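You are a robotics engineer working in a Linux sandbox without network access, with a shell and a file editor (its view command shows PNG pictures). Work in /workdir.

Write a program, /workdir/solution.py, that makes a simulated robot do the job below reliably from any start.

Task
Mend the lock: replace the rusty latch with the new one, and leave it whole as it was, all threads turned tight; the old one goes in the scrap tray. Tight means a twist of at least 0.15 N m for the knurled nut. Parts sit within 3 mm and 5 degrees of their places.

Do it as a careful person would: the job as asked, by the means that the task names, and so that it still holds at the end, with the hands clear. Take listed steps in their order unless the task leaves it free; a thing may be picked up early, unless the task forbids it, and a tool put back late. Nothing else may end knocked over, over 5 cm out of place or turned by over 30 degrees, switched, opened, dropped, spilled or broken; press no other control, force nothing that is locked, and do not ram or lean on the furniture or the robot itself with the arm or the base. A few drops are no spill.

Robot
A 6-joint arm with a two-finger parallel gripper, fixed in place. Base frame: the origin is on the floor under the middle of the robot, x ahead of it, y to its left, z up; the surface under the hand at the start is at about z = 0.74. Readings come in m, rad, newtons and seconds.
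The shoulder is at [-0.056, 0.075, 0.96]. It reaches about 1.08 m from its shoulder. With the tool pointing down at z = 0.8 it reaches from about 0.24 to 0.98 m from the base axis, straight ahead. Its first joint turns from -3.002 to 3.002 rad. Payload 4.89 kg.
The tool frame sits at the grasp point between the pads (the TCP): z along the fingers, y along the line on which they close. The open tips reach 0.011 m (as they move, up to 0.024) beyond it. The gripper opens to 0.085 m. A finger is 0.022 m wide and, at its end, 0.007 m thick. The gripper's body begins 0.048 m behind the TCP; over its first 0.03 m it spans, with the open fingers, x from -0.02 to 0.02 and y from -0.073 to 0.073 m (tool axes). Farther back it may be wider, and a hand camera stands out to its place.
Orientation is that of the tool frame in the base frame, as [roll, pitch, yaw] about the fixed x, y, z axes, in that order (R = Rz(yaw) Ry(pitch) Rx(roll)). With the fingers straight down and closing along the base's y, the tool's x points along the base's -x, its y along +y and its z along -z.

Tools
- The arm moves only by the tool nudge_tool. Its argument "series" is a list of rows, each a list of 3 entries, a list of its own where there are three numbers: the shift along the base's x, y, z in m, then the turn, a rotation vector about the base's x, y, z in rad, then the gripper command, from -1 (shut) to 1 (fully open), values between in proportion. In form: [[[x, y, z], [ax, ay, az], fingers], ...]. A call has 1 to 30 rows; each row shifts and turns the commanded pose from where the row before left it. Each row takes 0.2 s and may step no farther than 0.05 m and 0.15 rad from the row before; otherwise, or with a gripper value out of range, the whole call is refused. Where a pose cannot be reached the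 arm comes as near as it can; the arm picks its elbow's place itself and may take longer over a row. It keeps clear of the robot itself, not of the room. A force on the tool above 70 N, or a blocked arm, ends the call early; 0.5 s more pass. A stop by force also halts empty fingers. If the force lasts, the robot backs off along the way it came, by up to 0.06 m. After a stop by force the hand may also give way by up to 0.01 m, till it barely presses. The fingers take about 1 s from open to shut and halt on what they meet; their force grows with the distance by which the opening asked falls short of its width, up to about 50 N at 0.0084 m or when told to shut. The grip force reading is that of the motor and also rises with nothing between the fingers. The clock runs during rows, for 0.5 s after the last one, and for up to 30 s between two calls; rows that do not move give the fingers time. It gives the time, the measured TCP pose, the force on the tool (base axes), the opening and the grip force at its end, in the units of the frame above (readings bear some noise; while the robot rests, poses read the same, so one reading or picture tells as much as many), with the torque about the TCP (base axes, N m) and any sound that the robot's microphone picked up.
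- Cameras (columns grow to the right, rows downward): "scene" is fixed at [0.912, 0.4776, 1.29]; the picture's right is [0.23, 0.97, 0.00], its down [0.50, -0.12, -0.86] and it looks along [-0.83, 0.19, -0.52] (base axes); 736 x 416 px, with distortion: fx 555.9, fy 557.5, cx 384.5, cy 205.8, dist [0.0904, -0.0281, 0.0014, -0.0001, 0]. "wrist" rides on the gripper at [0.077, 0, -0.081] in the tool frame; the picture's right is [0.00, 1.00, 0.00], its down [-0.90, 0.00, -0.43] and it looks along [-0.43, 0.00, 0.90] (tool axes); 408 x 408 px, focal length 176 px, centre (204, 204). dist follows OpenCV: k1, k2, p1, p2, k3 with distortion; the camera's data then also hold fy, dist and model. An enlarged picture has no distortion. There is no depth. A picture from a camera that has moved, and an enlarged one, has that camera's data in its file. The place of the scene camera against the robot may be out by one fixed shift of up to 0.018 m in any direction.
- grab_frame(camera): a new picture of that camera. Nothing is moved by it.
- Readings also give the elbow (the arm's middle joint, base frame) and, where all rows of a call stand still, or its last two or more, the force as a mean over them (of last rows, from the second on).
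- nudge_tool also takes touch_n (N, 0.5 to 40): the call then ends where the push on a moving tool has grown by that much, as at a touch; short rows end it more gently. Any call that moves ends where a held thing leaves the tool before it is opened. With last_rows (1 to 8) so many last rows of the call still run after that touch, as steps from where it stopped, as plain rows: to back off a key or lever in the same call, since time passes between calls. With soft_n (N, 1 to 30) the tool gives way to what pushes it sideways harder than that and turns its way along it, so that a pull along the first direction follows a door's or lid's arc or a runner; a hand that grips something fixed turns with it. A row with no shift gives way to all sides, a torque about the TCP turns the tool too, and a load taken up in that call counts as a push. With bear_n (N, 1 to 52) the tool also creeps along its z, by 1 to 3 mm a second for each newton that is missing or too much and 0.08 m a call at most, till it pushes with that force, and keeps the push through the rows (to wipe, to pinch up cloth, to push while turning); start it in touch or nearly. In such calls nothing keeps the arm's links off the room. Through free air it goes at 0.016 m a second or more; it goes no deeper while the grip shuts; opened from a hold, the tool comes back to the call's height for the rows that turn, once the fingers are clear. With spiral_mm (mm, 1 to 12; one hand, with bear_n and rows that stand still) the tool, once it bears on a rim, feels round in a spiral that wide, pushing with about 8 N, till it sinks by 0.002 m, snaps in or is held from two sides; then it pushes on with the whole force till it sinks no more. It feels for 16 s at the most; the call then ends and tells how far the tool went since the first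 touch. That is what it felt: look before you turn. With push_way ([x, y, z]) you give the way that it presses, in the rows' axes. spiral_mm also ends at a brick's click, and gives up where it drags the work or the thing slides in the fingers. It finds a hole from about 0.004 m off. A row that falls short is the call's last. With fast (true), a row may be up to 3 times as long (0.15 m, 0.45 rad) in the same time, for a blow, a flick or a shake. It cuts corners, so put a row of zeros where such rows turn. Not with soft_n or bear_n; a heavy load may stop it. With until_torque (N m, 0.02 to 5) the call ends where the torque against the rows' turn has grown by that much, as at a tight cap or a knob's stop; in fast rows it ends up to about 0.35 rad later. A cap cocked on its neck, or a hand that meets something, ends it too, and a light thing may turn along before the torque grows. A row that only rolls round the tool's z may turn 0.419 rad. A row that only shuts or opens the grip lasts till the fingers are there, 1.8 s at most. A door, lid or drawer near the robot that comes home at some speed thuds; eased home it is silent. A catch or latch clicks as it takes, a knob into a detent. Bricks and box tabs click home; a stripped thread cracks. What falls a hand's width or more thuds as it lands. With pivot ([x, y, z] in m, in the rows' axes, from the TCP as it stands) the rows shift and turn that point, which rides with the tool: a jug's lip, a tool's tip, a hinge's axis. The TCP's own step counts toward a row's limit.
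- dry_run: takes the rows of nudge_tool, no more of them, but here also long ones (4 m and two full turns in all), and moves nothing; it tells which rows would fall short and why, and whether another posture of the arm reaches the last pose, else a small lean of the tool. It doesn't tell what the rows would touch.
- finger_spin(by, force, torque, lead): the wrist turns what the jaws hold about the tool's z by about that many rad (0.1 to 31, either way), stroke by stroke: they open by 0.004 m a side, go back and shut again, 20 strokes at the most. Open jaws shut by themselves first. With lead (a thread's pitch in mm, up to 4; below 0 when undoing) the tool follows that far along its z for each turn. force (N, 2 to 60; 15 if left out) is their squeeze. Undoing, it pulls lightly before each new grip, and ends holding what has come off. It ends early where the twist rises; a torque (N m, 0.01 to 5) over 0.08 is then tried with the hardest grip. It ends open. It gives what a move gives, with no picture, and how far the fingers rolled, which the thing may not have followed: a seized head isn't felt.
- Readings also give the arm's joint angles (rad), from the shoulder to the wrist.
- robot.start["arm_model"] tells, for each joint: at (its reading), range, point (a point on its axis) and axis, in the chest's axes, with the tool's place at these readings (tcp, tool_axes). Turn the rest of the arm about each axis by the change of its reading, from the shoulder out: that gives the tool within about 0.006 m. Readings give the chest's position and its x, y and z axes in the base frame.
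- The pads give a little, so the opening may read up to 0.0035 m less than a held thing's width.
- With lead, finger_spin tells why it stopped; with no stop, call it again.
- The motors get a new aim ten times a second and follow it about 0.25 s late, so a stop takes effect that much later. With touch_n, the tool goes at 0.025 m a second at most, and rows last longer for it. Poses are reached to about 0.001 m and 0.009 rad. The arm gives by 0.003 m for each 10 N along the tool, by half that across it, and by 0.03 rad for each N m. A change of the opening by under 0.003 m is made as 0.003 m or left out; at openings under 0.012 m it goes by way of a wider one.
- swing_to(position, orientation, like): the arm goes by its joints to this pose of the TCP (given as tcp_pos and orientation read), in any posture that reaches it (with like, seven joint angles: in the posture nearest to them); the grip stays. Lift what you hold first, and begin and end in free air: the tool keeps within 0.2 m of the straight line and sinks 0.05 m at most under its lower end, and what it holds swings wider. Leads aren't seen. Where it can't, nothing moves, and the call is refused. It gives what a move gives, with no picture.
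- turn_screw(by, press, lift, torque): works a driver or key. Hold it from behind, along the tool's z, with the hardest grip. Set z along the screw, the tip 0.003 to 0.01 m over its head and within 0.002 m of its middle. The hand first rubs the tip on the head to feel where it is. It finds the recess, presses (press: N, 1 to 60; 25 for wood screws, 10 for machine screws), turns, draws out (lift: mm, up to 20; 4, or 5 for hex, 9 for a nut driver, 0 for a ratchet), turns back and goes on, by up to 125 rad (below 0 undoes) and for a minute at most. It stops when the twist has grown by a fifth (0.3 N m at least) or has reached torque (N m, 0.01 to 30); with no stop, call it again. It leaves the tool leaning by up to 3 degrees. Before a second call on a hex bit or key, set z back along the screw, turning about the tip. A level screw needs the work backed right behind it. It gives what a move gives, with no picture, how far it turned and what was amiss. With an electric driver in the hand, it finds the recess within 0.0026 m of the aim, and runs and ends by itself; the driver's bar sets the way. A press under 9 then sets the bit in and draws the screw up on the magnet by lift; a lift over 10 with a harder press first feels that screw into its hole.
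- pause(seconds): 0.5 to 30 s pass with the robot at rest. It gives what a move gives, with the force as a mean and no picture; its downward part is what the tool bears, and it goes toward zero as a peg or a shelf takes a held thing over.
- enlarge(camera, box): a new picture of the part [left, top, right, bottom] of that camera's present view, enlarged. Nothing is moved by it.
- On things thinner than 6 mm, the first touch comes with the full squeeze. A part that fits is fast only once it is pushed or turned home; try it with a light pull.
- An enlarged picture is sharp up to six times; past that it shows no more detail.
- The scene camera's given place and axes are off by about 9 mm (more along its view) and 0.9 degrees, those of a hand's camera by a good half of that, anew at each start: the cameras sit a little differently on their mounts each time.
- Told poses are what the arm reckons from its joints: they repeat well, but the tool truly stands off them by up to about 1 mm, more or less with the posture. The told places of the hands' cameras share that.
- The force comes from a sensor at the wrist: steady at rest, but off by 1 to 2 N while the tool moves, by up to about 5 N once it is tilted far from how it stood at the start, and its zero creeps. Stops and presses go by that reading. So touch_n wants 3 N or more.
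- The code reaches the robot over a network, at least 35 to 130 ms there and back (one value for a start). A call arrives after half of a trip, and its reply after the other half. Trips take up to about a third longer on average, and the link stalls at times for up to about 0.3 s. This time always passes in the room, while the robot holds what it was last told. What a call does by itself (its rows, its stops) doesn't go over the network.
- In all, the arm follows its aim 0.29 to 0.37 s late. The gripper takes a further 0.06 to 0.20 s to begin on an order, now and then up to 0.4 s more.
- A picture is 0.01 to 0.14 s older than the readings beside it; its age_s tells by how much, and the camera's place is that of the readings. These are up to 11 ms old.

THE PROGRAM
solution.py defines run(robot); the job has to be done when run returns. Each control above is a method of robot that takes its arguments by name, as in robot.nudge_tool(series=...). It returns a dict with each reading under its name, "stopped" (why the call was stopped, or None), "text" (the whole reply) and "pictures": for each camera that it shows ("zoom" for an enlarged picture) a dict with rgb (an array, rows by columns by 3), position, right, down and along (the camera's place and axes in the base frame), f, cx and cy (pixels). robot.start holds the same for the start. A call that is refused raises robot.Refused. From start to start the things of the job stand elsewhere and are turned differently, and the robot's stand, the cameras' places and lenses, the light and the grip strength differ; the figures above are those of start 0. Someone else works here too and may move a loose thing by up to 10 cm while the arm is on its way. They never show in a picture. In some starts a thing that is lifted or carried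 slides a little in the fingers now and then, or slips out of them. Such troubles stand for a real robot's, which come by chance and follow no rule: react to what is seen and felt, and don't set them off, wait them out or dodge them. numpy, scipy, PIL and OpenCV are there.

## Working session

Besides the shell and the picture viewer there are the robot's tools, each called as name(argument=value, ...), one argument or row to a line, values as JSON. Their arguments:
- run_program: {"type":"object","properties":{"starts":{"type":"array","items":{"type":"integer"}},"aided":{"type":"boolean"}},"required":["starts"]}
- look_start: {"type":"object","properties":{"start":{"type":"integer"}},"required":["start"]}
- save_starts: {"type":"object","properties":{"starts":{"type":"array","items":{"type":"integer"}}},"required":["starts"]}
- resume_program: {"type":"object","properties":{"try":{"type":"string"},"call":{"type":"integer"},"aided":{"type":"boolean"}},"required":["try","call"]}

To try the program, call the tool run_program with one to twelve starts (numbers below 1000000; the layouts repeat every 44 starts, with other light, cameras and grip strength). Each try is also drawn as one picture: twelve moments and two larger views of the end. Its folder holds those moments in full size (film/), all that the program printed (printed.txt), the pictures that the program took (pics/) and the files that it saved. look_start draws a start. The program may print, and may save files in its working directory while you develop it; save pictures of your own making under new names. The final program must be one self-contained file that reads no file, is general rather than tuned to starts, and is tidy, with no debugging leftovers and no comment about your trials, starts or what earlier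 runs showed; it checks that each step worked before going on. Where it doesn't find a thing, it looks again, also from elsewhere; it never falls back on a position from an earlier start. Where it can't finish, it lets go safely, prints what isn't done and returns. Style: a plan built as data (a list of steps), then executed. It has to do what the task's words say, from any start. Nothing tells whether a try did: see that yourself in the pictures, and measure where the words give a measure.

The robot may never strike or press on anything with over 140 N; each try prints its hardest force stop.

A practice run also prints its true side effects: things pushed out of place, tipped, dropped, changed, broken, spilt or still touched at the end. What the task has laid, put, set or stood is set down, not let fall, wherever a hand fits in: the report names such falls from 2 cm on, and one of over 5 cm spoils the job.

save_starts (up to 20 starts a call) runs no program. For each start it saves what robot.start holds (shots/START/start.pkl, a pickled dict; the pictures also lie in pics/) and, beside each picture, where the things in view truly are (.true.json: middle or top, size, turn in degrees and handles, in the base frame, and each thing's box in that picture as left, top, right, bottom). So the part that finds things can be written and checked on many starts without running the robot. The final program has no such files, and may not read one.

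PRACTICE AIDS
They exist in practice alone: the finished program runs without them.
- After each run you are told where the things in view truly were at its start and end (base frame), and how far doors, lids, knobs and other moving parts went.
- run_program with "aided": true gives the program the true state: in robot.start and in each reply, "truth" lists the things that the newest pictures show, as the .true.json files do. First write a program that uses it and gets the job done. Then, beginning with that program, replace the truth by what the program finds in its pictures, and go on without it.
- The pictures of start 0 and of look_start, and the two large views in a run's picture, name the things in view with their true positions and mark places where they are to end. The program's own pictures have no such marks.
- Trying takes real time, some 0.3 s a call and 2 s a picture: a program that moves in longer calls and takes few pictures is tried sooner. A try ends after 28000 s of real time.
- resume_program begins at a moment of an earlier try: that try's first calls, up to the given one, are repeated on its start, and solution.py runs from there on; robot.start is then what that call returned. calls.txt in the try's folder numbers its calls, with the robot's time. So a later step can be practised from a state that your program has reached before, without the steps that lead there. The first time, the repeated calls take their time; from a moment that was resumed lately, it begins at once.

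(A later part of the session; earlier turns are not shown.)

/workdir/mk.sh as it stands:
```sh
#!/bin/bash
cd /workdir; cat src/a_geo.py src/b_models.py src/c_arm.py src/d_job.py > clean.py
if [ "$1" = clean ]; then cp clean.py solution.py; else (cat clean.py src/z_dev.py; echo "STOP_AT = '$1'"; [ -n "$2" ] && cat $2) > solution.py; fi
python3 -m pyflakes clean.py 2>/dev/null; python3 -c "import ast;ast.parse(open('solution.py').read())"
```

```bash
cd /workdir && cat src/d_job.py
```

```text
# ---------------------------------------------------------------- the parts

BENCH = 0.74
PITCH = 0.8             # mm, of the studs' thread


@dataclass(eq=False)
class Part:
    name: str
    shape: list
    period: float               # the turn after which it looks the same (0: it is round)
    ways: tuple = ((0, 0),)     # roll and yaw, in degrees, of the ways in which it can lie
    grip: tuple = (0, 0, 0)     # mm: the middle of what the fingers close on
    round_grip: bool = False
    width: float = 0.0          # the opening that holds it
    depth: float = 0.0          # how far the fingertips go past the grip's middle
    room: float = 0.12          # radius of free bench that it and the fingers need
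    entry: float = 0.0          # its height over its seat where it meets its guides
    place: np.ndarray = None    # where it was last seen
    seat: np.ndarray = None     # where it belongs in the lock
    misses: int = 0

    def middle(self, place=None):
        return moved(self.place if place is None else place, np.array(self.grip) * MM)

    def lowest(self, place):
        return corners_of(self.shape, place)[:, 2].min()

    def laid(self, attitude, point):
        """The pose with an attitude that rests on the level of a point, centred over it."""
        centre = corners_of(self.shape, attitude)
        return pose(*(point[:2] - (centre.min(0) + centre.max(0))[:2] / 2), point[2] - self.lowest(attitude)) @ attitude

    def best_fit(self, views, guess, reach):
        """Fits the part to views, from a guess and from each way in which it could lie there."""
        corners = corners_of(self.shape, guess)
        point = np.r_[(corners.min(0) + corners.max(0))[:2] / 2, corners[:, 2].min()]
        starts = [guess] + [self.laid(pose(yaw=yaw_of(guess) + yaw) @ turned(x=roll), point)
                            for roll, yaw in np.radians(self.ways)]
        return max((fit(views, self.shape, start, LOOSE, reach) for start in starts), key=lambda each: each.evidence)

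    def is_at(self, seat, slack=2.5 * MM):
        offset = np.linalg.inv(seat) @ self.place
        askew = max(abs(yaw_of(offset)), tilt_of(offset)) if self.period else tilt_of(offset) / 2
        return np.linalg.norm(offset[:2, 3]) < slack and abs(offset[2, 3]) < slack + MM / 2 and askew < 0.06


def nut_part():
    ways = [(0, 0), (180, 0)] + [(90, yaw) for yaw in range(0, 360, 30)]
    return Part('nut', nut_shape(), 0, ways, (0, 0, 8), True, width=0.021, depth=0.0058, room=0.055, entry=0.006)


def cover_part():
    ways = [(0, 0), (0, 180)]
    return Part('cover', cover_shape(), 2 * np.pi, ways, (*KNOB, 13), True, width=0.026, depth=0.0075, room=0.1, entry=0.008)


def latch_part(name, tint):
    ways = [(roll, yaw) for roll in (0, 90, 180, 270) for yaw in (0, 180)]
    return Part(name, latch_shape(tint), 2 * np.pi, ways, (5.5, 0, 6.4), width=0.01, depth=0.0037, room=0.08, entry=0.021)


# ---------------------------------------------------------------- the job

HIGH = 1.05             # the hand is over everything on the bench
LOOK = BENCH + 0.11     # height of the TCP for a close look
CLEAR = BENCH + 0.071   # a part is carried with its underside this high, just over the lock
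CASE_OPENING = 0.015    # there is no more room for the fingers beside the latch
ASKEW = 0.15            # a part that tilts more in the fingers is set down and taken anew
LEANS = np.array([[-0.72, -0.52, 0], [0.72, 0.87, 0]])      # how far the hand can lean, close to the bench
SNUG, AIMED_AT, TIGHT = 0.25, 0.29, 0.19                    # N m: spun on, tightened, the least that will do

LOOSE = [0.01, 0.01, 0.01, 0.06, 0.06, 0.1]                 # spreads: shifts, then turns
HELD = [0.005, 0.001, 0.004, 0.005, 0.05, 0.03]
UNCALIBRATED = [0.02, 0.02, 0.0005, 0.002, 0.002, 0.1] + [0.006] * 3 + [0.01] * 3
BORNE_OUT = 0.6         # share of a model's edges that a picture has to show


class Job:
    """What is known of the scene, and the steps that the plan is made of."""

    def __init__(self, robot):
        self.robot, self.arm = robot, Arm(robot)
        self.lock = Part('lock', lock_shape(), 2 * np.pi, [(0, 180)])
        self.tray = Part('scrap tray', tray_shape(), np.pi)
        self.cover, self.nuts = cover_part(), [nut_part() for _ in STUDS]
        self.rusty, self.new = latch_part('rusty latch', 'rust'), latch_part('new latch', 'brass')
        self.spots = self.free = None       # points of the bench and the free radius round each
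        self.held = self.in_hand = None     # the part in the fingers and its pose in the hand

    # ---- finding things

    def look(self, part=None, place=None):
        """A view, enlarged round a part if one is given; anything else that is held is left out."""
        view = self.arm.look(part.shape, place) if part else self.arm.look()
        if self.held and self.held is not part:
            view.blot(self.held.shape, view.hand @ self.in_hand)
        return view

    def overlook(self, point, z=HIGH):
        """Puts the camera over a point, as far as the arm reaches."""
        target = np.clip(np.hypot(*point[:2]) + 0.03, 0.35, 0.85) * heading(bearing(point))
        self.arm.travel(target + z * UP, bearing(point))

    def lookouts(self):
        """Points round the lock from over which the bench can be seen."""
        middle = self.lock.place[:3, 3]
        out, left = heading(bearing(middle)), heading(bearing(middle) + np.pi / 2)
        return [middle - near * out + side * left for near, side in
                ((0.18, 0.2), (0.18, -0.15), (0, 0), (0.35, 0), (0, 0.35), (0, -0.35), (0.35, 0.4), (0.35, -0.4))]

    def spot(self, part, middle, radius, levels):
        """Looks for a part round a point, from where the hand is; tells whether it is there."""
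        view = self.look()
        for other in self.nuts:
            if part in self.nuts and other is not part:
                view.blot(other.shape, other.place)
        cell = max(2 * MM, radius / 130)
        hits = [hit for z in levels for hit in search(view, part.shape, middle, radius, z, part.period, cell)]
        for score, guess in sorted(hits, key=lambda hit: -hit[0])[:6]:
            if score < 0.25:
                break
            close = self.look(part, guess)
            found = part.best_fit([close], guess, 8)
            if found.share > BORNE_OUT and self.confirm(part, found.place, close):
                return True
        return False

    def confirm(self, part, place, view):
        """Takes a second view from nearer the robot, which tells a part from a picture of one."""
        here = self.arm.hand
        self.arm.move(pose(*-0.04 * heading(bearing(here[:3, 3]))) @ here)
        found = part.best_fit([view, self.look(part, place)], place, 8)
        if found.share < BORNE_OUT or not -0.02 < part.lowest(found.place) - BENCH < 0.06:
            self.arm.move(here)
            return False
        part.place = found.place
        return True

    def seek(self, part):
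        """Looks for a part near its last place, then from higher up, then all over the bench."""
        views = [(point, HIGH, 0.35, [BENCH]) for point in self.lookouts()]
        if part.place is not None:
            levels = BENCH + np.array([0, 0.021, 0.045])        # bench, lock case, cover
            views[:0] = [(part.place[:3, 3], BENCH + z, z, levels) for z in (0.15, 0.24)]
        if not self.held:
            self.arm.set_opening(0.085)
        for point, z, radius, levels in views:
            self.overlook(point, z)
            if self.spot(part, point, radius, levels):
                return
        raise Trouble(f'the {part.name} is nowhere to be seen')

    def locate(self, part):
        """Measures where and how a part lies from two close views; the hand ends over it."""
        arm = self.arm
        for _ in range(3):
            point, yaw, views = part.middle(), self.hand_yaw(part), []
            point[2] = max(LOOK, point[2] + 0.05, self.carrying_height() if self.held else 0)
            if not self.held and arm.opening < 0.05:
                arm.rise(point[2])
                arm.set_opening(0.06)
            aside = point + 0.045 * heading(yaw)
            for stand in (aside if arm.reaches(aside) else point - 0.045 * heading(bearing(point)), point):
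                arm.travel(stand, yaw)
                views.append(self.look(part, part.place))
            found = part.best_fit(views, part.place, 5)
            if found.share > BORNE_OUT:
                part.place = found.place
                return
            self.seek(part)
        raise Trouble(f'the place of the {part.name} cannot be measured')

    def on_stud(self, part):
        return part in self.nuts and any(part.is_at(nut.seat @ pose(z=3 * MM), 4 * MM) for nut in self.nuts)

    def in_tray(self, part):
        ends = moved(np.linalg.inv(self.tray.place) @ part.place, [[-0.05, 0, 0.007], [0.05, 0, 0.007]])
        return np.all(np.abs(ends) < [0.074, 0.044, 0.02])

    def free_spot(self, part, room):
        """A point of bare bench near the lock, on the robot's side."""
        middle, free = self.lock.place[:3, 3], self.free
        for other in (self.tray, self.cover, self.rusty, self.new, *self.nuts):
            if other is not part:
                free = np.minimum(free, np.linalg.norm(self.spots - other.place[:2, 3], axis=1) - other.room + 0.025)
        cost = np.linalg.norm(self.spots - (middle - 0.1 * heading(bearing(middle)))[:2], axis=1)
        if part in self.nuts:       # not where bigger parts will be carried over them
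            for end in (self.tray.place[:3, 3], self.new.place[:3, 3], self.free_spot(self.cover, self.cover.room)):
                way = np.linspace(middle[:2], end[:2], 12)
                cost += 2 * np.maximum(0.11 - np.linalg.norm(self.spots[:, None] - way, axis=2).min(1), 0)
        return np.r_[self.spots[np.argmin(cost + 20 * np.maximum(room - free, 0))], BENCH]

    # ---- taking parts

    def hand_yaw(self, part):
        """The hand's yaw for a part: camera towards the robot, and able to reach the seat too."""
        if part.round_grip and ASKEW < tilt_of(part.place) < np.pi - ASKEW:
            return bearing(-part.place[:3, 2])
        if not part.period:
            return bearing(part.place[:3, 3]) + (0, np.pi / 3, -np.pi / 3, np.pi / 2)[part.misses % 4]

        def cost(flip):
            twists = [abs(nearest_angle(yaw_of(place) + flip - bearing(place[:3, 3]), 0))
                      for place in (part.place, part.seat) if place is not None]
            return twists[0] + 10 * max(0, max(twists) - 2.6)
        return yaw_of(part.place) + min((0, np.pi), key=cost)

    def grasp(self, part, lean):
        """The pose of the hand that takes a part as it lies. A leaning hand leans across the arm."""
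        middle = part.middle()
        yaw = bearing(middle) + np.pi / 2 if lean else self.hand_yaw(part)
        depth = min(part.depth, middle[2] - part.lowest(part.place) - 1.5 * MM - 7 * MM * abs(lean))
        return pose(*middle, yaw) @ turned(y=lean) @ pose(-8 * MM * lean, 0, -FINGERTIPS[2] - depth)

    def gripped(self, part):
        """A part's pose in the hand, once the pads have centred and squared it."""
        place = np.linalg.inv(self.arm.hand) @ part.place
        middle, across = part.middle(place), place[1, :3]
        face = across * ([1, 1, 0] if part.round_grip else np.abs(across) == np.abs(across).max())
        square = turned(*turn_between(place[:3, :3] @ unit(face), np.array([0, 1, 0])))
        return pose(middle[0], 0, middle[2]) @ square @ pose(*-middle) @ place

    def carrying_height(self):
        return CLEAR - min(self.held.lowest(self.in_hand), FINGERTIPS[2])

    def pick(self, part, lean=0.0):
        """Takes a part as it lies, unscrewing it if need be, and lifts it."""
        if self.held is part:
            return
        arm = self.arm
        self.locate(part)
        goal = self.grasp(part, lean)
        in_case = not part.round_grip and part.is_at(part.seat, 6 * MM)
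        if in_case:
            goal[:3, 3] -= 0.7 * MM * self.lock.place[:3, 1]
        arm.set_opening(CASE_OPENING if in_case else part.width + (0.015, 0.007)[part.misses % 2])
        arm.hover(goal)
        if arm.lower(goal[2, 3] + 0.026) < 4 * MM:
            arm.align(goal, 0.45 * MM if in_case else 0.7 * MM)
            arm.lower(goal[2, 3])
        if arm.height > goal[2, 3] + 4 * MM + 0.01 * np.sin(tilt_of(part.place)) * (part is self.cover):
            part.misses += 1
            raise Trouble(f'something is in the way of the fingers at the {part.name}')
        if self.on_stud(part):
            self.unscrew()
            part.place = arm.hand @ np.linalg.inv(goal) @ part.place
        arm.set_opening(0)
        if abs(arm.opening - part.width) > 4 * MM:
            raise Trouble(f'the fingers did not close on the {part.name}')
        self.held, self.in_hand = part, self.gripped(part)
        if not arm.draw_out(part.entry + 4 * MM):
            self.release(part)
            raise Trouble(f'the {part.name} is stuck')
        arm.rise(self.carrying_height() + 0.03 * abs(lean))

    def unscrew(self):
        """Spins the nut between the fingers till it comes off its stud."""
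        for _ in range(12):
            stopped = self.arm.call(self.robot.finger_spin, by=-31, force=15, torque=1.0, lead=-PITCH)
            if 'come off' in stopped:
                return
            if self.arm.opening < 0.015:
                break
        raise Trouble('the nut does not come off')

    def take(self, part):
        """Takes a part upright. One that has tipped over is righted on the bench, a quarter turn at a time."""
        lean = 0.0
        for _ in range(6):
            self.pick(part, lean)
            if tilt_of(self.in_hand) < ASKEW:
                return
            self.park(part)
            lean = LEANS[0, 1] if part.round_grip and tilt_of(part.place) > 2.5 else 0.0
        raise Trouble(f'the {part.name} cannot be set upright')

    def inspect(self, part):
        """Measures how the held part sits in the fingers; tells whether it is clearly seen there."""
        if abs(self.arm.opening - part.width) > 6 * MM:
            raise Dropped('it is no longer in the fingers')
        view = self.look(part, self.arm.hand @ self.in_hand)
        found = fit([view], part.shape, view.hand @ self.in_hand, HELD, pivot=view.hand @ pose(*part.middle(self.in_hand)))
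        if found.share > BORNE_OUT:
            self.in_hand = np.linalg.inv(view.hand) @ found.place
        return found.share > BORNE_OUT

    # ---- putting parts

    def release(self, part, opening=None):
        """Opens the fingers round the held part and draws them back."""
        arm = self.arm
        part.place, self.held = arm.hand @ self.in_hand, None
        arm.set_opening(opening or part.width + 0.012)
        arm.follow([(0.004 * arm.hand[:3, 2], STILL[1])] * 6)
        arm.rise(LOOK)

    def righting(self, leans):
        """The lean of the hand, within limits, that best rights the held part; none if it is no use."""
        wanted = turn_between(self.in_hand[:3, 2], UP)
        lean = np.clip(wanted, *leans)
        return lean * (np.linalg.norm(wanted - lean) < 1.95)

    def put_down(self, part, point, yaw, leans=LEANS):
        """Sets the held part down on a surface, by feel; tells whether that was where it should be."""
        def goal():
            attitude = pose(yaw=yaw) @ turned(*self.righting(leans))
            return part.laid(attitude @ self.in_hand, point) @ np.linalg.inv(self.in_hand)

        self.arm.travel(np.r_[goal()[:2, 3], self.carrying_height()], yaw)
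        self.inspect(part)
        self.arm.hover(goal())
        if not -6.5 * MM < self.arm.lower(goal()[2, 3], beyond=8 * MM) < 8 * MM:
            self.arm.rise(self.carrying_height())
            return False
        self.release(part)
        return True

    def park(self, part):
        """Sets the held part down on a free spot of the bench, and sees how it lies there."""
        tipped = tilt_of(self.in_hand) > ASKEW
        for _ in range(4):
            spot, yaw = self.free_spot(part, 0.11 if tipped else part.room), yaw_of(self.arm.hand)
            if tipped:      # the hand is to lean across the arm
                roll, pitch, _ = np.abs(self.righting(LEANS))
                yaw = nearest_angle(bearing(spot) + np.pi / 2 * (pitch >= roll), yaw, np.pi)
            if self.put_down(part, spot, yaw):
                return self.locate(part)
            self.free = np.minimum(self.free, np.linalg.norm(self.spots - spot[:2], axis=1))
        raise Trouble(f'no place for the {part.name} was found on the bench')

    def offer(self, part, target, entry):
        """Lowers the held part onto a pose in the lock, trying beside it where it is blocked."""
        def goal(x, y):
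            if part.period:
                return target @ pose(x * MM, y * MM) @ np.linalg.inv(self.in_hand)
            return pose(*moved(target, [x * MM, y * MM, 0]), bearing(target[:3, 3])) @ pose(*-self.in_hand[:3, 3])

        arm = self.arm
        for aside in ((0, 0), (0, 0), (0.8, 0), (0, 0.8), (0, -0.8), (-0.8, 0), (1, -1), (1, 1), (-1, 1), (-1, -1)):
            arm.travel(np.r_[goal(*aside)[:2, 3], self.carrying_height()], yaw_of(goal(*aside)))
            if not self.inspect(part) or tilt_of(self.in_hand) > (ASKEW if part.period else ASKEW / 2):
                self.park(part)
                raise Trouble(f'the {part.name} sat askew in the fingers')
            seated = goal(*aside)
            arm.hover(seated)
            if arm.lower(seated[2, 3] + entry + 3 * MM) < 2 * MM:
                arm.align(seated, 0.35 * MM if part.period else 0.55 * MM)
                if arm.lower(seated[2, 3], beyond=4 * MM) < 4 * MM:
                    return
        self.park(part)
        raise Trouble(f'the {part.name} does not go into its place')

    def recover(self, trouble):
        """Gets the hand clear after a trouble, and notes where a dropped part left it."""
        arm = self.arm
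        if isinstance(trouble, Dropped) and self.held:
            part, self.held = self.held, None
            part.place = pose(*arm.hand[:2, 3], BENCH, yaw_of(arm.hand @ self.in_hand))
            arm.call(self.robot.pause, seconds=2)
        if not self.held:
            arm.set_opening(arm.opening + 0.005)
        arm.rise(self.carrying_height() if self.held else LOOK)

    # ---- the steps

    def find_lock(self):
        level = BENCH + CASE_HEIGHT * MM
        picture = self.robot.grab_frame(camera='scene')['pictures']['scene']
        scene = View(picture, colour_cast(picture['rgb']))
        hints = [place[:3, 3] for _, place in search(scene, self.lock.shape, (0.2, 0), 1.0, level, 2 * np.pi, 4 * MM)]
        for hint in hints + [0.65 * heading(angle) for angle in (0.7, 1.4, 0, -0.7, -1.4)]:
            self.overlook(hint)
            if self.spot(self.lock, hint, 0.35, [level]):
                return
        raise Trouble('the lock is nowhere to be seen')

    def calibrate(self):
        """Views the lock with the hand turned several ways, to learn its pose and the camera's."""
        arm, lock, views = self.arm, self.lock, []
        level = pose(*lock.place[:2, 3], BENCH + CASE_HEIGHT * MM, yaw_of(lock.place))
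        for degrees, z, ahead in ((0, 0.2, -0.02), (-45, 0.17, 0.02), (-90, 0.12, 0.035),
                                  (0, 0.12, 0.045), (45, 0.17, 0), (90, 0.12, 0.025)):
            yaw = bearing(level[:3, 3]) + np.radians(degrees)
            arm.travel(np.r_[level[:2, 3], BENCH + z] + ahead * heading(yaw), yaw)
            views.append(self.look(lock, lock.place))
            found = fit(views, lock.shape, level, UNCALIBRATED, 12, mount=arm.mount)
            lock.place, arm.mount = found.place, found.mount
            level = pose(*lock.place[:2, 3], level[2, 3], yaw_of(lock.place))
        if found.share < BORNE_OUT:
            arm.mount = np.zeros(6)
            self.find_lock()
            raise Trouble('the views of the lock do not agree')
        lock.place = self.cover.seat = self.cover.place = level
        self.rusty.seat = self.new.seat = self.rusty.place = level @ pose(*np.array(LATCH_SEAT) * MM)
        for nut, (x, y) in zip(self.nuts, STUDS):
            nut.seat = nut.place = level @ pose(x * MM, y * MM, PLATE * MM)

    def survey(self):
        """Maps the bare bench, and finds the new latch and the tray."""
        cell = 4 * MM
        xs, ys = (centre + np.arange(-0.5, 0.5, cell) for centre in self.lock.place[:2, 3])
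        bare = []
        for point in self.lookouts()[1::-1]:
            self.overlook(point)
            bare.append(self.look().from_above('bench', xs, ys, BENCH))
        free = cv2.distanceTransform((np.max(bare, 0) > 0.2).astype(np.uint8), cv2.DIST_L2, 5) * cell
        spots = np.stack(np.meshgrid(xs, ys, indexing='ij'), -1)
        handy = np.abs(np.linalg.norm(spots, axis=-1) - 0.62) < 0.27
        self.spots, self.free = spots[handy], free[handy]
        for part in (self.new, self.tray):
            self.seek(part)

    def lay_aside(self, part):
        self.pick(part)
        self.park(part)

    def scrap(self, part):
        if self.held is not part:
            self.locate(part)
            if self.in_tray(part):
                return
        self.pick(part)
        self.locate(self.tray)
        yaw = nearest_angle(yaw_of(self.tray.place), yaw_of(self.arm.hand), np.pi)
        if not self.put_down(part, np.r_[self.tray.place[:2, 3], BENCH + 4 * MM], yaw, np.outer([-1, 1], [0, 0.5, 0])):
            raise Trouble("the tray's floor was not felt")
        self.locate(self.tray)
        self.locate(part)
        if not self.in_tray(part):
            raise Trouble(f'the {part.name} does not lie in the tray')

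    def seat(self, part):
        self.take(part)
        self.offer(part, part.seat, part.entry)
        self.release(part, CASE_OPENING if part is self.new else None)
        self.locate(part)
        if not part.is_at(part.seat):
            raise Trouble(f'the {part.name} is not in its seat')

    def screw_on(self, nut):
        self.take(nut)
        self.offer(nut, nut.seat @ pose(z=nut.entry), 0)
        for _ in range(4):
            if self.arm.call(self.robot.finger_spin, by=31, force=15, torque=SNUG, lead=PITCH):
                break
        torque = self.arm.tighten(AIMED_AT)
        self.release(nut)
        self.locate(nut)
        if torque < TIGHT or not nut.is_at(nut.seat):
            raise Trouble('the nut is not down and tight')

    def withdraw(self):
        """Sets down anything still held and takes the hand away from the work."""
        if self.held:
            self.park(self.held)
        self.arm.rise(HIGH)


def plan(job):
    """The steps in their order: what each does, its routine and the parts that it works on."""
    first, second = job.nuts
    return [
        ('find the lock', job.find_lock),
        ('calibrate the wrist camera', job.calibrate),
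        ('find the new latch and the scrap tray', job.survey),
        ('unscrew the first nut and lay it aside', job.lay_aside, first),
        ('unscrew the second nut and lay it aside', job.lay_aside, second),
        ('lift the cover off', job.lay_aside, job.cover),
        ('put the rusty latch in the scrap tray', job.scrap, job.rusty),
        ('fit the new latch', job.seat, job.new),
        ('put the cover back', job.seat, job.cover),
        ('screw the first nut tight', job.screw_on, first),
        ('screw the second nut tight', job.screw_on, second),
    ]


def attempt(job, what, routine, *parts):
    """Runs a step, again after each trouble; tells whether it worked in the end."""
    trouble = None
    for _ in range(8):
        try:
            if trouble:
                job.recover(trouble)
            routine(*parts)
            return True
        except (Trouble, job.robot.Refused) as error:
            trouble = error
            print(f'Trouble while trying to {what}: {error}')
    return False


def run(robot):
    job = Job(robot)
    steps = plan(job)
    while steps and attempt(job, *steps[0]):
        steps.pop(0)
    attempt(job, 'get the hand clear', job.withdraw)
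    if steps:
        print('Not done: ' + '; '.join(step[0] for step in steps) + '.')
    else:
        print('The lock is mended and the rusty latch is in the scrap tray.')
```

```bash
cd /workdir && cat src/z_dev.py lg.sh; ls runs; df -h /workdir | tail -1; free -m
```

```text
# ================================================================ development harness
import pickle as _pickle, time as _time, sys as _sys, copy as _copy
_log = open('log.txt', 'w'); _rec = []; _state = {}; _saved = {}
def _L(*a): print(f"{_state.get('t', 0):6.1f}", *a, file=_log, flush=True)
def _P(T): return f"({T[0,3]*1e3:.1f} {T[1,3]*1e3:.1f} {T[2,3]*1e3:.1f} | " + ' '.join(f'{a:.1f}' for a in Rotation.from_matrix(T[:3, :3]).as_euler('xyz', degrees=True)) + ')'
class _Robot:
    def __init__(s, robot): s._r = robot; s.start = dict(robot.start); s.Refused = robot.Refused; s.n = 0
    def __getattr__(s, name):
        def f(**kw):
            r = getattr(s._r, name)(**kw); s.n += 1; _state['t'] = r.get('time', _state.get('t', 0))
            if r.get('pictures') and name in ('grab_frame', 'enlarge'):
                _state['pic'] = len(_rec); _rec.append(dict(call=s.n, pic=next(iter(r['pictures'].values())), truth=r.get('truth'), w=_state.get('w', .085)))
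                _state['truth'] = r.get('truth')
            else:
                _state['w'] = r['gripper_width']
                if r['stopped'] or name != 'nudge_tool' or 'touch_n' in kw:
                    _L('   ', s.n, name, np.round(np.array(r['tcp_pos']) * 1e3, 1), 'w', r['gripper_width'], 'F', r['ft_force'], (r['stopped'] or '')[:70], [l for l in r['text'].split('\n') if l.startswith(('fingers rolled', 'sound', 'heard'))] or '')
            return r
        return f
_fit, _search, _attempt, _run, _Vinit, _look, _best = fit, search, attempt, run, View.__init__, Arm.look, Part.best_fit
def _vinit(s, picture, cast, mount=np.zeros(6)):
    _Vinit(s, picture, cast, mount); s.id = _state.get('pic')
    if s.id is not None: _rec[s.id].update(cast=cast, mount=mount)
View.__init__ = _vinit
_fits = []
def _note(views, who, name, guess, out, extra=''):
    for v in views: _rec[v.id]['clear'] = np.packbits(v.clear > .5)
    _fits.append(dict(ids=[v.id for v in views], who=who, name=name, guess=guess, out=(out.place, out.share, out.mount)))
    tr = [t for t in (_state.get('truth') or []) if name.split()[-1] in t['name'] and name.split()[0] in t['name'] and 'centre' in t]
    tr = min(tr, key=lambda t: np.linalg.norm(t['centre'] - out.place[:3, 3])) if tr else None
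    _L(f'  fit#{len(_fits)-1}', who, name, [v.id for v in views][-2:], f'{out.share:.2f}', _P(out.place), extra, f"T{tr['centre']} {tr['yaw']} {tr['tilt']}" if tr else '')
def fit(views, shape, guess, spread, *a, **k):
    out = _fit(views, shape, guess, spread, *a, **k); who = _sys._getframe(1)
    if who.f_code.co_name == 'inspect': _note(views, 'inspect', who.f_locals['part'].name, guess, out, 'hand ' + _P(np.linalg.inv(views[-1].hand) @ out.place))
    elif who.f_code.co_name == 'calibrate': _note(views, 'calibrate', 'lock', guess, out, f'mount {np.round(out.mount*1e3, 1)}')
    return out
def _bf(s, views, guess, reach):
    out = _best(s, views, guess, reach); _note(views, _sys._getframe(1).f_code.co_name, s.name, guess, out); return out
Part.best_fit = _bf
def search(view, shape, *a):
    _rec[view.id]['clear'] = np.packbits(view.clear > .5)
    out = _search(view, shape, *a); _L('  search', view.id, ' '.join(f'{s:.2f}@{T[0,3]:.3f},{T[1,3]:.3f}' for s, T in out)); return out
_align = Arm.align
def _al(s, goal, tol):
    E = []
    def lk(*a):
        v = _look(s, *a); _rec[v.id]['pic'] = None; E.append(np.round(np.r_[(moved(goal, FINGERTIPS) - moved(v.hand, FINGERTIPS))[:2], nearest_angle(yaw_of(goal) - yaw_of(v.hand), 0)] * 1e3, 1).tolist()); return v
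    s.look = lk
    try: _align(s, goal, tol)
    finally: del s.look; _L('  align', len(E), E[0], E[-1])
Arm.align = _al
_tighten = Arm.tighten
def _ti(s, t):
    E = []; f0 = s.follow
    def fl(*a, **k):
        r = f0(*a, **k); E.append(s.reading['wrist_torque'][2]); return r
    s.follow = fl
    try: out = _tighten(s, t)
    finally: del s.follow
    _L('  tighten', f'{out:.2f}', E, 'grip', s.reading['grip_force'], 'F', s.reading['ft_force']); return out
Arm.tighten = _ti
class _Stop(Exception): pass
def _parts(j): return [j.lock, j.tray, j.cover, j.rusty, j.new, *j.nuts]
def _save(job, what):
    _saved[what] = dict(call=job.robot.n, places=[(p.place, p.seat) for p in _parts(job)], spots=job.spots, free=job.free, mount=job.arm.mount, fingers=job.arm.fingers, reading={k: v for k, v in job.arm.reading.items() if k != 'pictures'})
    _saved['start'] = job.robot.start
def _restore(robot, folder, what):
    d = _pickle.load(open(f'/workdir/runs/{folder}/data.pkl', 'rb'))['saved']; s = d[what]
    r = _Robot(robot); r.start = d['start']; job = Job(r); job.arm.reading = s['reading']
    for p, (place, seat) in zip(_parts(job), s['places']): p.place, p.seat = place, seat
    job.spots, job.free, job.arm.mount, job.arm.fingers = s['spots'], s['free'], s['mount'], s['fingers']
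    return job
def attempt(job, what, *a):
    _L('STEP', what, f'call {job.robot.n} cpu {_time.process_time():.0f}'); _state['job'] = job; _save(job, what)
    if what == STOP_AT: raise _Stop()
    return _attempt(job, what, *a)
_recover = Job.recover
def _rc(s, t): _L('TROUBLE', t); _recover(s, t)
Job.recover = _rc
def scenario(robot): _run(_Robot(robot))
def run(robot):
    try: scenario(robot)
    except _Stop: pass
    finally:
        _pickle.dump(dict(rec=_rec, fits=_fits, saved=_saved), open('data.pkl', 'wb'))
#!/bin/bash
# lg.sh run start from_t to_t
sed 's/nudge_tool //; s/ F \[[^]]*\]//; s/stopped in row \([0-9]*\): the force on the tool changed.*/TOUCH\1/; s/stopped in row \([0-9]*\): the held thing left.*/LEFT\1/' /workdir/runs/$(printf %03d $1)_start$2/log.txt | awk -v a=${3:-0} -v b=${4:-99999} '$1>=a && $1<=b' | sed 's/^ *//; s/  */ /g' | cut -c1-${W:-160}
004_start0
005_start0
006_start0
007_start0
008_start0
009_start0
010_start0
011_start0
012_start0
013_start0
013_start14
013_start21
013_start26
013_start29
013_start3
013_start30
013_start34
013_start37
013_start38
013_start39
013_start8
014_start21
015_start28
016_start21
017_start21
018_start21
019_start21
020_start0
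020_start14
020_start26
020_start29
020_start3
020_start30
020_start34
020_start37
020_start38
020_start39
020_start42
020_start8
021_start14
021_start26
021_start29
021_start3
021_start30
021_start37
021_start42
021_start8
022_start29
023_start29
024_start29
025_start29
026_start10
026_start29
026_start3
026_start5
/dev/vda        252G  3.0G   79G   4% /
               total        used        free      shared  buff/cache   available
Mem:            3984         345        3486          13         381        3639
Swap:              0           0           0
```

```bash
cd /workdir && cp -r src src_v3 && ./mk.sh && tail -3 solution.py
```

```text
    finally:
        _pickle.dump(dict(rec=_rec, fits=_fits, saved=_saved), open('data.pkl', 'wb'))
STOP_AT = ''
```

run_program(
  starts=[45,46,48,50,51,53,55,56],
  aided=false,
)

```text
start 45: the program ran to its end; ended at 1244 s after 366 calls; force stops 0; side effects: none; picture: runs/027_start45/film.png
truly, at the start (base frame, m): new latch middle [0.104, 0.708, 0.748], turned -70.0 degrees; lock cover middle [0.405, 0.75, 0.794], turned 0.0 degrees; knurled nut middle [0.358, 0.722, 0.791], turned 0.0 degrees; knurled nut middle [0.449, 0.747, 0.791], turned 0.0 degrees; rusty latch middle [0.426, 0.769, 0.769], turned 0.0 degrees; scrap tray top [0.27, 0.679, 0.744], turned -76.0 degrees; scrap tray middle [0.27, 0.679, 0.751], turned -76.0 degrees
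truly, at the end (base frame, m): new latch middle [0.426, 0.769, 0.769], turned 0.0 degrees; lock cover middle [0.405, 0.75, 0.794], turned 0.0 degrees; knurled nut middle [0.358, 0.722, 0.791], turned -4.0 degrees; knurled nut middle [0.449, 0.747, 0.791], turned 148.0 degrees; rusty latch middle [0.27, 0.681, 0.752], turned 104.0 degrees; scrap tray top [0.27, 0.679, 0.744], turned -76.0 degrees; shank middle [0.603, 0.74, 0.779], turned 0.0 degrees; leather sole middle [0.655, 0.849, 0.779], turned 0.0 degrees; scrap tray middle [0.27, 0.679, 0.751], turned -76.0 degrees; parts board middle [0.655, 0.79, 0.767], turned 0.0 degrees; leaflet middle [0.236, 0.98, 0.873], turned -1.0 degrees; cork filler middle [0.709, 0.741, 0.762], turned 0.0 degrees; toe plate middle [0.769, 0.741, 0.762], turned 0.0 degrees
The lock is mended and the rusty latch is in the scrap tray.

start 46: the program ran to its end; ended at 1776 s after 664 calls; force stops 0; side effects: none; picture: runs/027_start46/film.png
truly, at the start (base frame, m): new latch middle [0.215, 0.688, 0.748], turned 124.0 degrees; lock cover middle [0.405, 0.8, 0.794], turned 0.0 degrees; knurled nut middle [0.358, 0.772, 0.791], turned 0.0 degrees; knurled nut middle [0.449, 0.797, 0.791], turned 0.0 degrees; rusty latch middle [0.426, 0.819, 0.769], turned 0.0 degrees; scrap tray top [0.149, 0.822, 0.744], turned -171.0 degrees
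truly, at the end (base frame, m): new latch middle [0.425, 0.819, 0.769], turned 0.0 degrees; lock cover middle [0.405, 0.8, 0.794], turned 0.0 degrees; knurled nut middle [0.358, 0.772, 0.791], turned -26.0 degrees; knurled nut middle [0.449, 0.797, 0.791], turned 153.0 degrees; rusty latch middle [0.151, 0.822, 0.752], turned 10.0 degrees; scrap tray top [0.149, 0.822, 0.744], turned -171.0 degrees; shank middle [0.603, 0.79, 0.779], turned 0.0 degrees; leather sole middle [0.655, 0.899, 0.779], turned 0.0 degrees; parts board middle [0.655, 0.84, 0.767], turned 0.0 degrees; cork filler middle [0.709, 0.791, 0.762], turned 0.0 degrees; leaflet middle [0.274, 1.047, 0.873], turned 15.0 degrees; scrap tray middle [0.149, 0.822, 0.751], turned -171.0 degrees; toe plate middle [0.769, 0.791, 0.762], turned 0.0 degrees
Trouble while trying to unscrew the first nut and lay it aside: it left the fingers
Trouble while trying to lift the cover off: it left the fingers
Trouble while trying to screw the first nut tight: the fingers did not close on the nut
Trouble while trying to screw the first nut tight: the place of the nut cannot be measured
Trouble while trying to screw the first nut tight: the place of the nut cannot be measured
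Trouble while trying to screw the first nut tight: the place of the nut cannot be measured
Trouble while trying to screw the first nut tight: the place of the nut cannot be measured
The lock is mended and the rusty latch is in the scrap tray.

start 48: the program ran to its end; ended at 1177 s after 336 calls; force stops 0; side effects: none; picture: runs/027_start48/film.png
truly, at the start (base frame, m): new latch middle [0.307, 0.787, 0.748], turned 84.0 degrees; lock cover middle [0.455, 0.75, 0.794], turned 0.0 degrees; knurled nut middle [0.408, 0.722, 0.791], turned 0.0 degrees; knurled nut middle [0.499, 0.747, 0.791], turned 0.0 degrees; rusty latch middle [0.476, 0.769, 0.769], turned 0.0 degrees; scrap tray top [0.134, 0.603, 0.744], turned -172.0 degrees; scrap tray middle [0.134, 0.603, 0.751], turned -172.0 degrees
truly, at the end (base frame, m): new latch middle [0.476, 0.769, 0.769], turned 0.0 degrees; lock cover middle [0.456, 0.751, 0.794], turned 0.0 degrees; knurled nut middle [0.408, 0.722, 0.791], turned 176.0 degrees; knurled nut middle [0.499, 0.747, 0.791], turned -28.0 degrees; rusty latch middle [0.137, 0.603, 0.752], turned 8.0 degrees; scrap tray top [0.134, 0.603, 0.744], turned -172.0 degrees; shank middle [0.653, 0.74, 0.779], turned 0.0 degrees; leather sole middle [0.705, 0.849, 0.779], turned 0.0 degrees; parts board middle [0.705, 0.79, 0.767], turned 0.0 degrees; leaflet middle [0.31, 0.986, 0.873], turned 5.0 degrees; cork filler middle [0.759, 0.741, 0.762], turned 0.0 degrees; toe plate middle [0.819, 0.741, 0.762], turned 0.0 degrees
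Trouble while trying to put the rusty latch in the scrap tray: it left the fingers
The lock is mended and the rusty latch is in the scrap tray.

start 50: the program ran to its end; ended at 1271 s after 389 calls; force stops 0; side effects: none; picture: runs/027_start50/film.png
truly, at the start (base frame, m): new latch middle [0.183, 0.596, 0.748], turned -147.0 degrees; lock cover middle [0.355, 0.75, 0.794], turned 0.0 degrees; knurled nut middle [0.308, 0.722, 0.791], turned 0.0 degrees; knurled nut middle [0.399, 0.747, 0.791], turned 0.0 degrees; rusty latch middle [0.376, 0.769, 0.769], turned 0.0 degrees; scrap tray top [0.225, 0.814, 0.744], turned -108.0 degrees
truly, at the end (base frame, m): new latch middle [0.376, 0.769, 0.769], turned 0.0 degrees; lock cover middle [0.354, 0.75, 0.794], turned 0.0 degrees; knurled nut middle [0.308, 0.722, 0.791], turned -2.0 degrees; knurled nut middle [0.399, 0.747, 0.791], turned 158.0 degrees; rusty latch middle [0.228, 0.814, 0.752], turned 72.0 degrees; scrap tray top [0.225, 0.814, 0.744], turned -108.0 degrees; shank middle [0.553, 0.74, 0.779], turned 0.0 degrees; leather sole middle [0.605, 0.849, 0.779], turned 0.0 degrees; scrap tray middle [0.225, 0.814, 0.751], turned -108.0 degrees; parts board middle [0.605, 0.79, 0.767], turned 0.0 degrees; cork filler middle [0.659, 0.741, 0.762], turned 0.0 degrees; toe plate middle [0.719, 0.741, 0.762], turned 0.0 degrees
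Trouble while trying to unscrew the first nut and lay it aside: it left the fingers
Trouble while trying to unscrew the first nut and lay it aside: the fingers did not close on the nut
The lock is mended and the rusty latch is in the scrap tray.

start 51: the program ran to its end; ended at 1451 s after 532 calls; force stops 0; side effects: none; picture: runs/027_start51/film.png
truly, at the start (base frame, m): new latch middle [0.222, 0.544, 0.748], turned -166.0 degrees; lock cover middle [0.405, 0.65, 0.794], turned 0.0 degrees; knurled nut middle [0.358, 0.622, 0.791], turned 0.0 degrees; knurled nut middle [0.449, 0.647, 0.791], turned 0.0 degrees; rusty latch middle [0.426, 0.669, 0.769], turned 0.0 degrees; scrap tray top [0.162, 0.694, 0.744], turned -179.0 degrees
truly, at the end (base frame, m): new latch middle [0.426, 0.67, 0.769], turned 0.0 degrees; lock cover middle [0.405, 0.65, 0.794], turned 0.0 degrees; knurled nut middle [0.358, 0.622, 0.791], turned 159.0 degrees; knurled nut middle [0.449, 0.647, 0.791], turned -33.0 degrees; rusty latch middle [0.163, 0.694, 0.752], turned 2.0 degrees; scrap tray top [0.162, 0.694, 0.744], turned -179.0 degrees; shank middle [0.603, 0.64, 0.779], turned 0.0 degrees; leather sole middle [0.655, 0.749, 0.779], turned 0.0 degrees; parts board middle [0.655, 0.69, 0.767], turned 0.0 degrees; cork filler middle [0.709, 0.641, 0.762], turned 0.0 degrees; scrap tray middle [0.162, 0.694, 0.751], turned -179.0 degrees; leaflet middle [0.243, 0.952, 0.873], turned 0.0 degrees; toe plate middle [0.769, 0.641, 0.762], turned 0.0 degrees
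Trouble while trying to lift the cover off: it left the fingers
Trouble while trying to put the rusty latch in the scrap tray: it left the fingers
Trouble while trying to fit the new latch: it left the fingers
Trouble while trying to screw the second nut tight: it left the fingers
The lock is mended and the rusty latch is in the scrap tray.

start 53: the program ran to its end; ended at 1125 s after 315 calls; force stops 0; side effects: none; picture: runs/027_start53/film.png
truly, at the start (base frame, m): new latch middle [0.131, 0.68, 0.748], turned 30.0 degrees; lock cover middle [0.455, 0.65, 0.794], turned 0.0 degrees; knurled nut middle [0.408, 0.622, 0.791], turned 0.0 degrees; knurled nut middle [0.499, 0.647, 0.791], turned 0.0 degrees; rusty latch middle [0.476, 0.669, 0.769], turned 0.0 degrees; scrap tray top [0.292, 0.583, 0.744], turned 113.0 degrees
truly, at the end (base frame, m): new latch middle [0.475, 0.669, 0.769], turned 0.0 degrees; lock cover middle [0.455, 0.65, 0.794], turned 0.0 degrees; knurled nut middle [0.408, 0.622, 0.791], turned 163.0 degrees; knurled nut middle [0.499, 0.647, 0.791], turned -13.0 degrees; rusty latch middle [0.292, 0.587, 0.752], turned 113.0 degrees; scrap tray top [0.292, 0.583, 0.744], turned 113.0 degrees; shank middle [0.653, 0.64, 0.779], turned 0.0 degrees; leather sole middle [0.705, 0.749, 0.779], turned 0.0 degrees; parts board middle [0.705, 0.69, 0.767], turned 0.0 degrees; scrap tray middle [0.292, 0.583, 0.751], turned 113.0 degrees; cork filler middle [0.759, 0.641, 0.762], turned 0.0 degrees; toe plate middle [0.819, 0.641, 0.762], turned 0.0 degrees
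The lock is mended and the rusty latch is in the scrap tray.

start 55: the program ran to its end; ended at 1189 s after 333 calls; force stops 0; side effects: none; picture: runs/027_start55/film.png
truly, at the start (base frame, m): new latch middle [0.075, 0.773, 0.748], turned -143.0 degrees; lock cover middle [0.505, 0.75, 0.794], turned 0.0 degrees; knurled nut middle [0.458, 0.722, 0.791], turned 0.0 degrees; knurled nut middle [0.549, 0.747, 0.791], turned 0.0 degrees; rusty latch middle [0.526, 0.769, 0.769], turned 0.0 degrees; scrap tray top [0.338, 0.674, 0.744], turned -103.0 degrees; scrap tray middle [0.338, 0.674, 0.751], turned -103.0 degrees
truly, at the end (base frame, m): new latch middle [0.526, 0.769, 0.769], turned 0.0 degrees; lock cover middle [0.505, 0.75, 0.794], turned 0.0 degrees; knurled nut middle [0.458, 0.722, 0.791], turned 170.0 degrees; knurled nut middle [0.549, 0.747, 0.791], turned -4.0 degrees; rusty latch middle [0.338, 0.674, 0.752], turned 77.0 degrees; scrap tray top [0.338, 0.674, 0.744], turned -103.0 degrees; shank middle [0.703, 0.74, 0.779], turned 0.0 degrees; leather sole middle [0.755, 0.849, 0.779], turned 0.0 degrees; parts board middle [0.755, 0.79, 0.767], turned 0.0 degrees; scrap tray middle [0.338, 0.674, 0.751], turned -103.0 degrees; cork filler middle [0.809, 0.741, 0.762], turned 0.0 degrees; toe plate middle [0.869, 0.741, 0.762], turned 0.0 degrees; leaflet middle [0.227, 0.978, 0.873], turned 4.0 degrees
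The lock is mended and the rusty latch is in the scrap tray.

start 56: the program ran to its end; ended at 1124 s after 307 calls; force stops 0; side effects: none; picture: runs/027_start56/film.png
truly, at the start (base frame, m): new latch middle [0.328, 0.743, 0.748], turned 172.0 degrees; lock cover middle [0.505, 0.75, 0.794], turned 0.0 degrees; knurled nut middle [0.458, 0.722, 0.791], turned 0.0 degrees; knurled nut middle [0.549, 0.747, 0.791], turned 0.0 degrees; rusty latch middle [0.526, 0.769, 0.769], turned 0.0 degrees; scrap tray top [0.1, 0.624, 0.744], turned 54.0 degrees
truly, at the end (base frame, m): new latch middle [0.525, 0.769, 0.769], turned 0.0 degrees; lock cover middle [0.505, 0.75, 0.794], turned 0.0 degrees; knurled nut middle [0.458, 0.722, 0.791], turned 162.0 degrees; knurled nut middle [0.549, 0.747, 0.791], turned -23.0 degrees; shank middle [0.703, 0.74, 0.779], turned 0.0 degrees; leather sole middle [0.755, 0.849, 0.779], turned 0.0 degrees; parts board middle [0.755, 0.79, 0.767], turned 0.0 degrees; cork filler middle [0.809, 0.741, 0.762], turned 0.0 degrees; leaflet middle [0.375, 1.008, 0.873], turned 10.0 degrees; toe plate middle [0.869, 0.741, 0.762], turned 0.0 degrees
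The lock is mended and the rusty latch is in the scrap tray.
```

```bash
cd /workdir; grep -n "STEP\|TROUBLE" runs/027_start46/log.txt | cut -c1-120; for s in 45 46 48 50 51 53 55 56; do echo == $s; grep "tighten" runs/027_start$s/log.txt | cut -c1-150; done
```

```text
1:   0.0 STEP find the lock call 0 cpu 1
6:  10.5 STEP calibrate the wrist camera call 7 cpu 4
13:  39.6 STEP find the new latch and the scrap tray call 23 cpu 6
20:  66.2 STEP unscrew the first nut and lay it aside call 41 cpu 8
30: 280.1 TROUBLE it left the fingers
46: 352.4 STEP unscrew the second nut and lay it aside call 99 cpu 13
58: 590.6 STEP lift the cover off call 127 cpu 15
65: 612.3 TROUBLE it left the fingers
81: 674.3 STEP put the rusty latch in the scrap tray call 180 cpu 17
93: 728.9 STEP fit the new latch call 218 cpu 20
104: 780.9 STEP put the cover back call 246 cpu 21
115: 825.3 STEP screw the first nut tight call 278 cpu 22
120: 843.6 TROUBLE the fingers did not close on the nut
173:1059.8 TROUBLE the place of the nut cannot be measured
192:1118.3 TROUBLE the place of the nut cannot be measured
211:1176.4 TROUBLE the place of the nut cannot be measured
230:1234.4 TROUBLE the place of the nut cannot be measured
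266:1554.8 STEP screw the second nut tight call 620 cpu 56
282:1771.6 STEP get the hand clear call 663 cpu 58
== 45
1011.2   tighten 0.29 [-0.02, 0.25, 0.16, 0.17, 0.15, 0.11, -0.01, 0.05, 0.15, 0.27, 0.29] grip 37.0 F [0.9, 1.1, 1.0]
1223.6   tighten 0.30 [-0.04, 0.19, 0.28] grip 36.9 F [-0.9, -0.3, 1.6]
== 46
1542.3   tighten 0.30 [0.0, 0.2, 0.14, 0.17, 0.09, 0.04, 0.03, 0.02, 0.13, 0.27] grip 36.9 F [-0.2, -0.6, 0.6]
1757.0   tighten 0.37 [0.02, 0.15, 0.1, 0.11, 0.09, 0.04, -0.03, 0.05, 0.18, 0.21, 0.36] grip 37.8 F [-0.9, -1.1, 0.1]
== 48
 941.3   tighten 0.34 [0.03, 0.24, 0.21, 0.36] grip 40.5 F [1.0, 0.6, 0.9]
1157.0   tighten 0.29 [0.0, 0.2, 0.19, 0.12, 0.09, 0.05, -0.04, 0.04, 0.18, 0.25, 0.3] grip 40.8 F [2.3, 3.3, 0.6]
== 50
1033.1   tighten 0.37 [0.04, 0.21, 0.17, 0.15, 0.17, 0.04, 0.02, 0.07, 0.16, 0.27, 0.37] grip 43.0 F [-0.8, -0.1, 0.7]
1251.2   tighten 0.29 [0.03, 0.21, 0.19, 0.14, 0.06, 0.05, -0.02, 0.11, 0.16, 0.3] grip 43.3 F [-0.1, -0.1, -0.4]
== 51
1173.2   tighten 0.36 [0.03, 0.2, 0.17, 0.14, 0.06, 0.03, -0.07, 0.09, 0.28, 0.28, 0.29, 0.37] grip 49.8 F [-0.3, -1.7, 1.4]
1431.2   tighten 0.36 [0.08, 0.18, 0.18, 0.1, 0.02, 0.0, -0.07, 0.07, 0.27, 0.28, 0.38] grip 50.2 F [-0.2, -1.3, 1.5]
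== 53
 899.0   tighten 0.27 [0.03, 0.22, 0.14, 0.18, 0.04, 0.0, -0.03, 0.06, 0.22, 0.26, 0.28, 0.26, 0.23, 0.2, 0.18, 0.11] grip 40.0 F [0.3, 0.8, -0.8]
1103.9   tighten 0.33 [0.0, 0.22, 0.18, 0.24, 0.33] grip 39.9 F [-0.2, 1.0, -1.1]
== 55
 953.6   tighten 0.30 [0.01, 0.21, 0.14, 0.15, 0.07, 0.05, -0.03, 0.01, 0.14, 0.19, 0.27] grip 39.3 F [0.8, -0.1, 1.1]
1169.1   tighten 0.30 [-0.04, 0.12, 0.13, 0.04, 0.06, 0.04, -0.05, 0.14, 0.21, 0.27] grip 39.0 F [0.5, 0.4, 0.6]
== 56
 903.2   tighten 0.29 [0.06, 0.21, 0.14, 0.12, 0.03, 0.05, -0.05, 0.03, 0.19, 0.28] grip 48.6 F [-0.8, -0.2, 0.3]
1106.0   tighten 0.32 [-0.03, 0.25, 0.26, 0.31] grip 48.6 F [-0.7, -0.4, 0.0]
```

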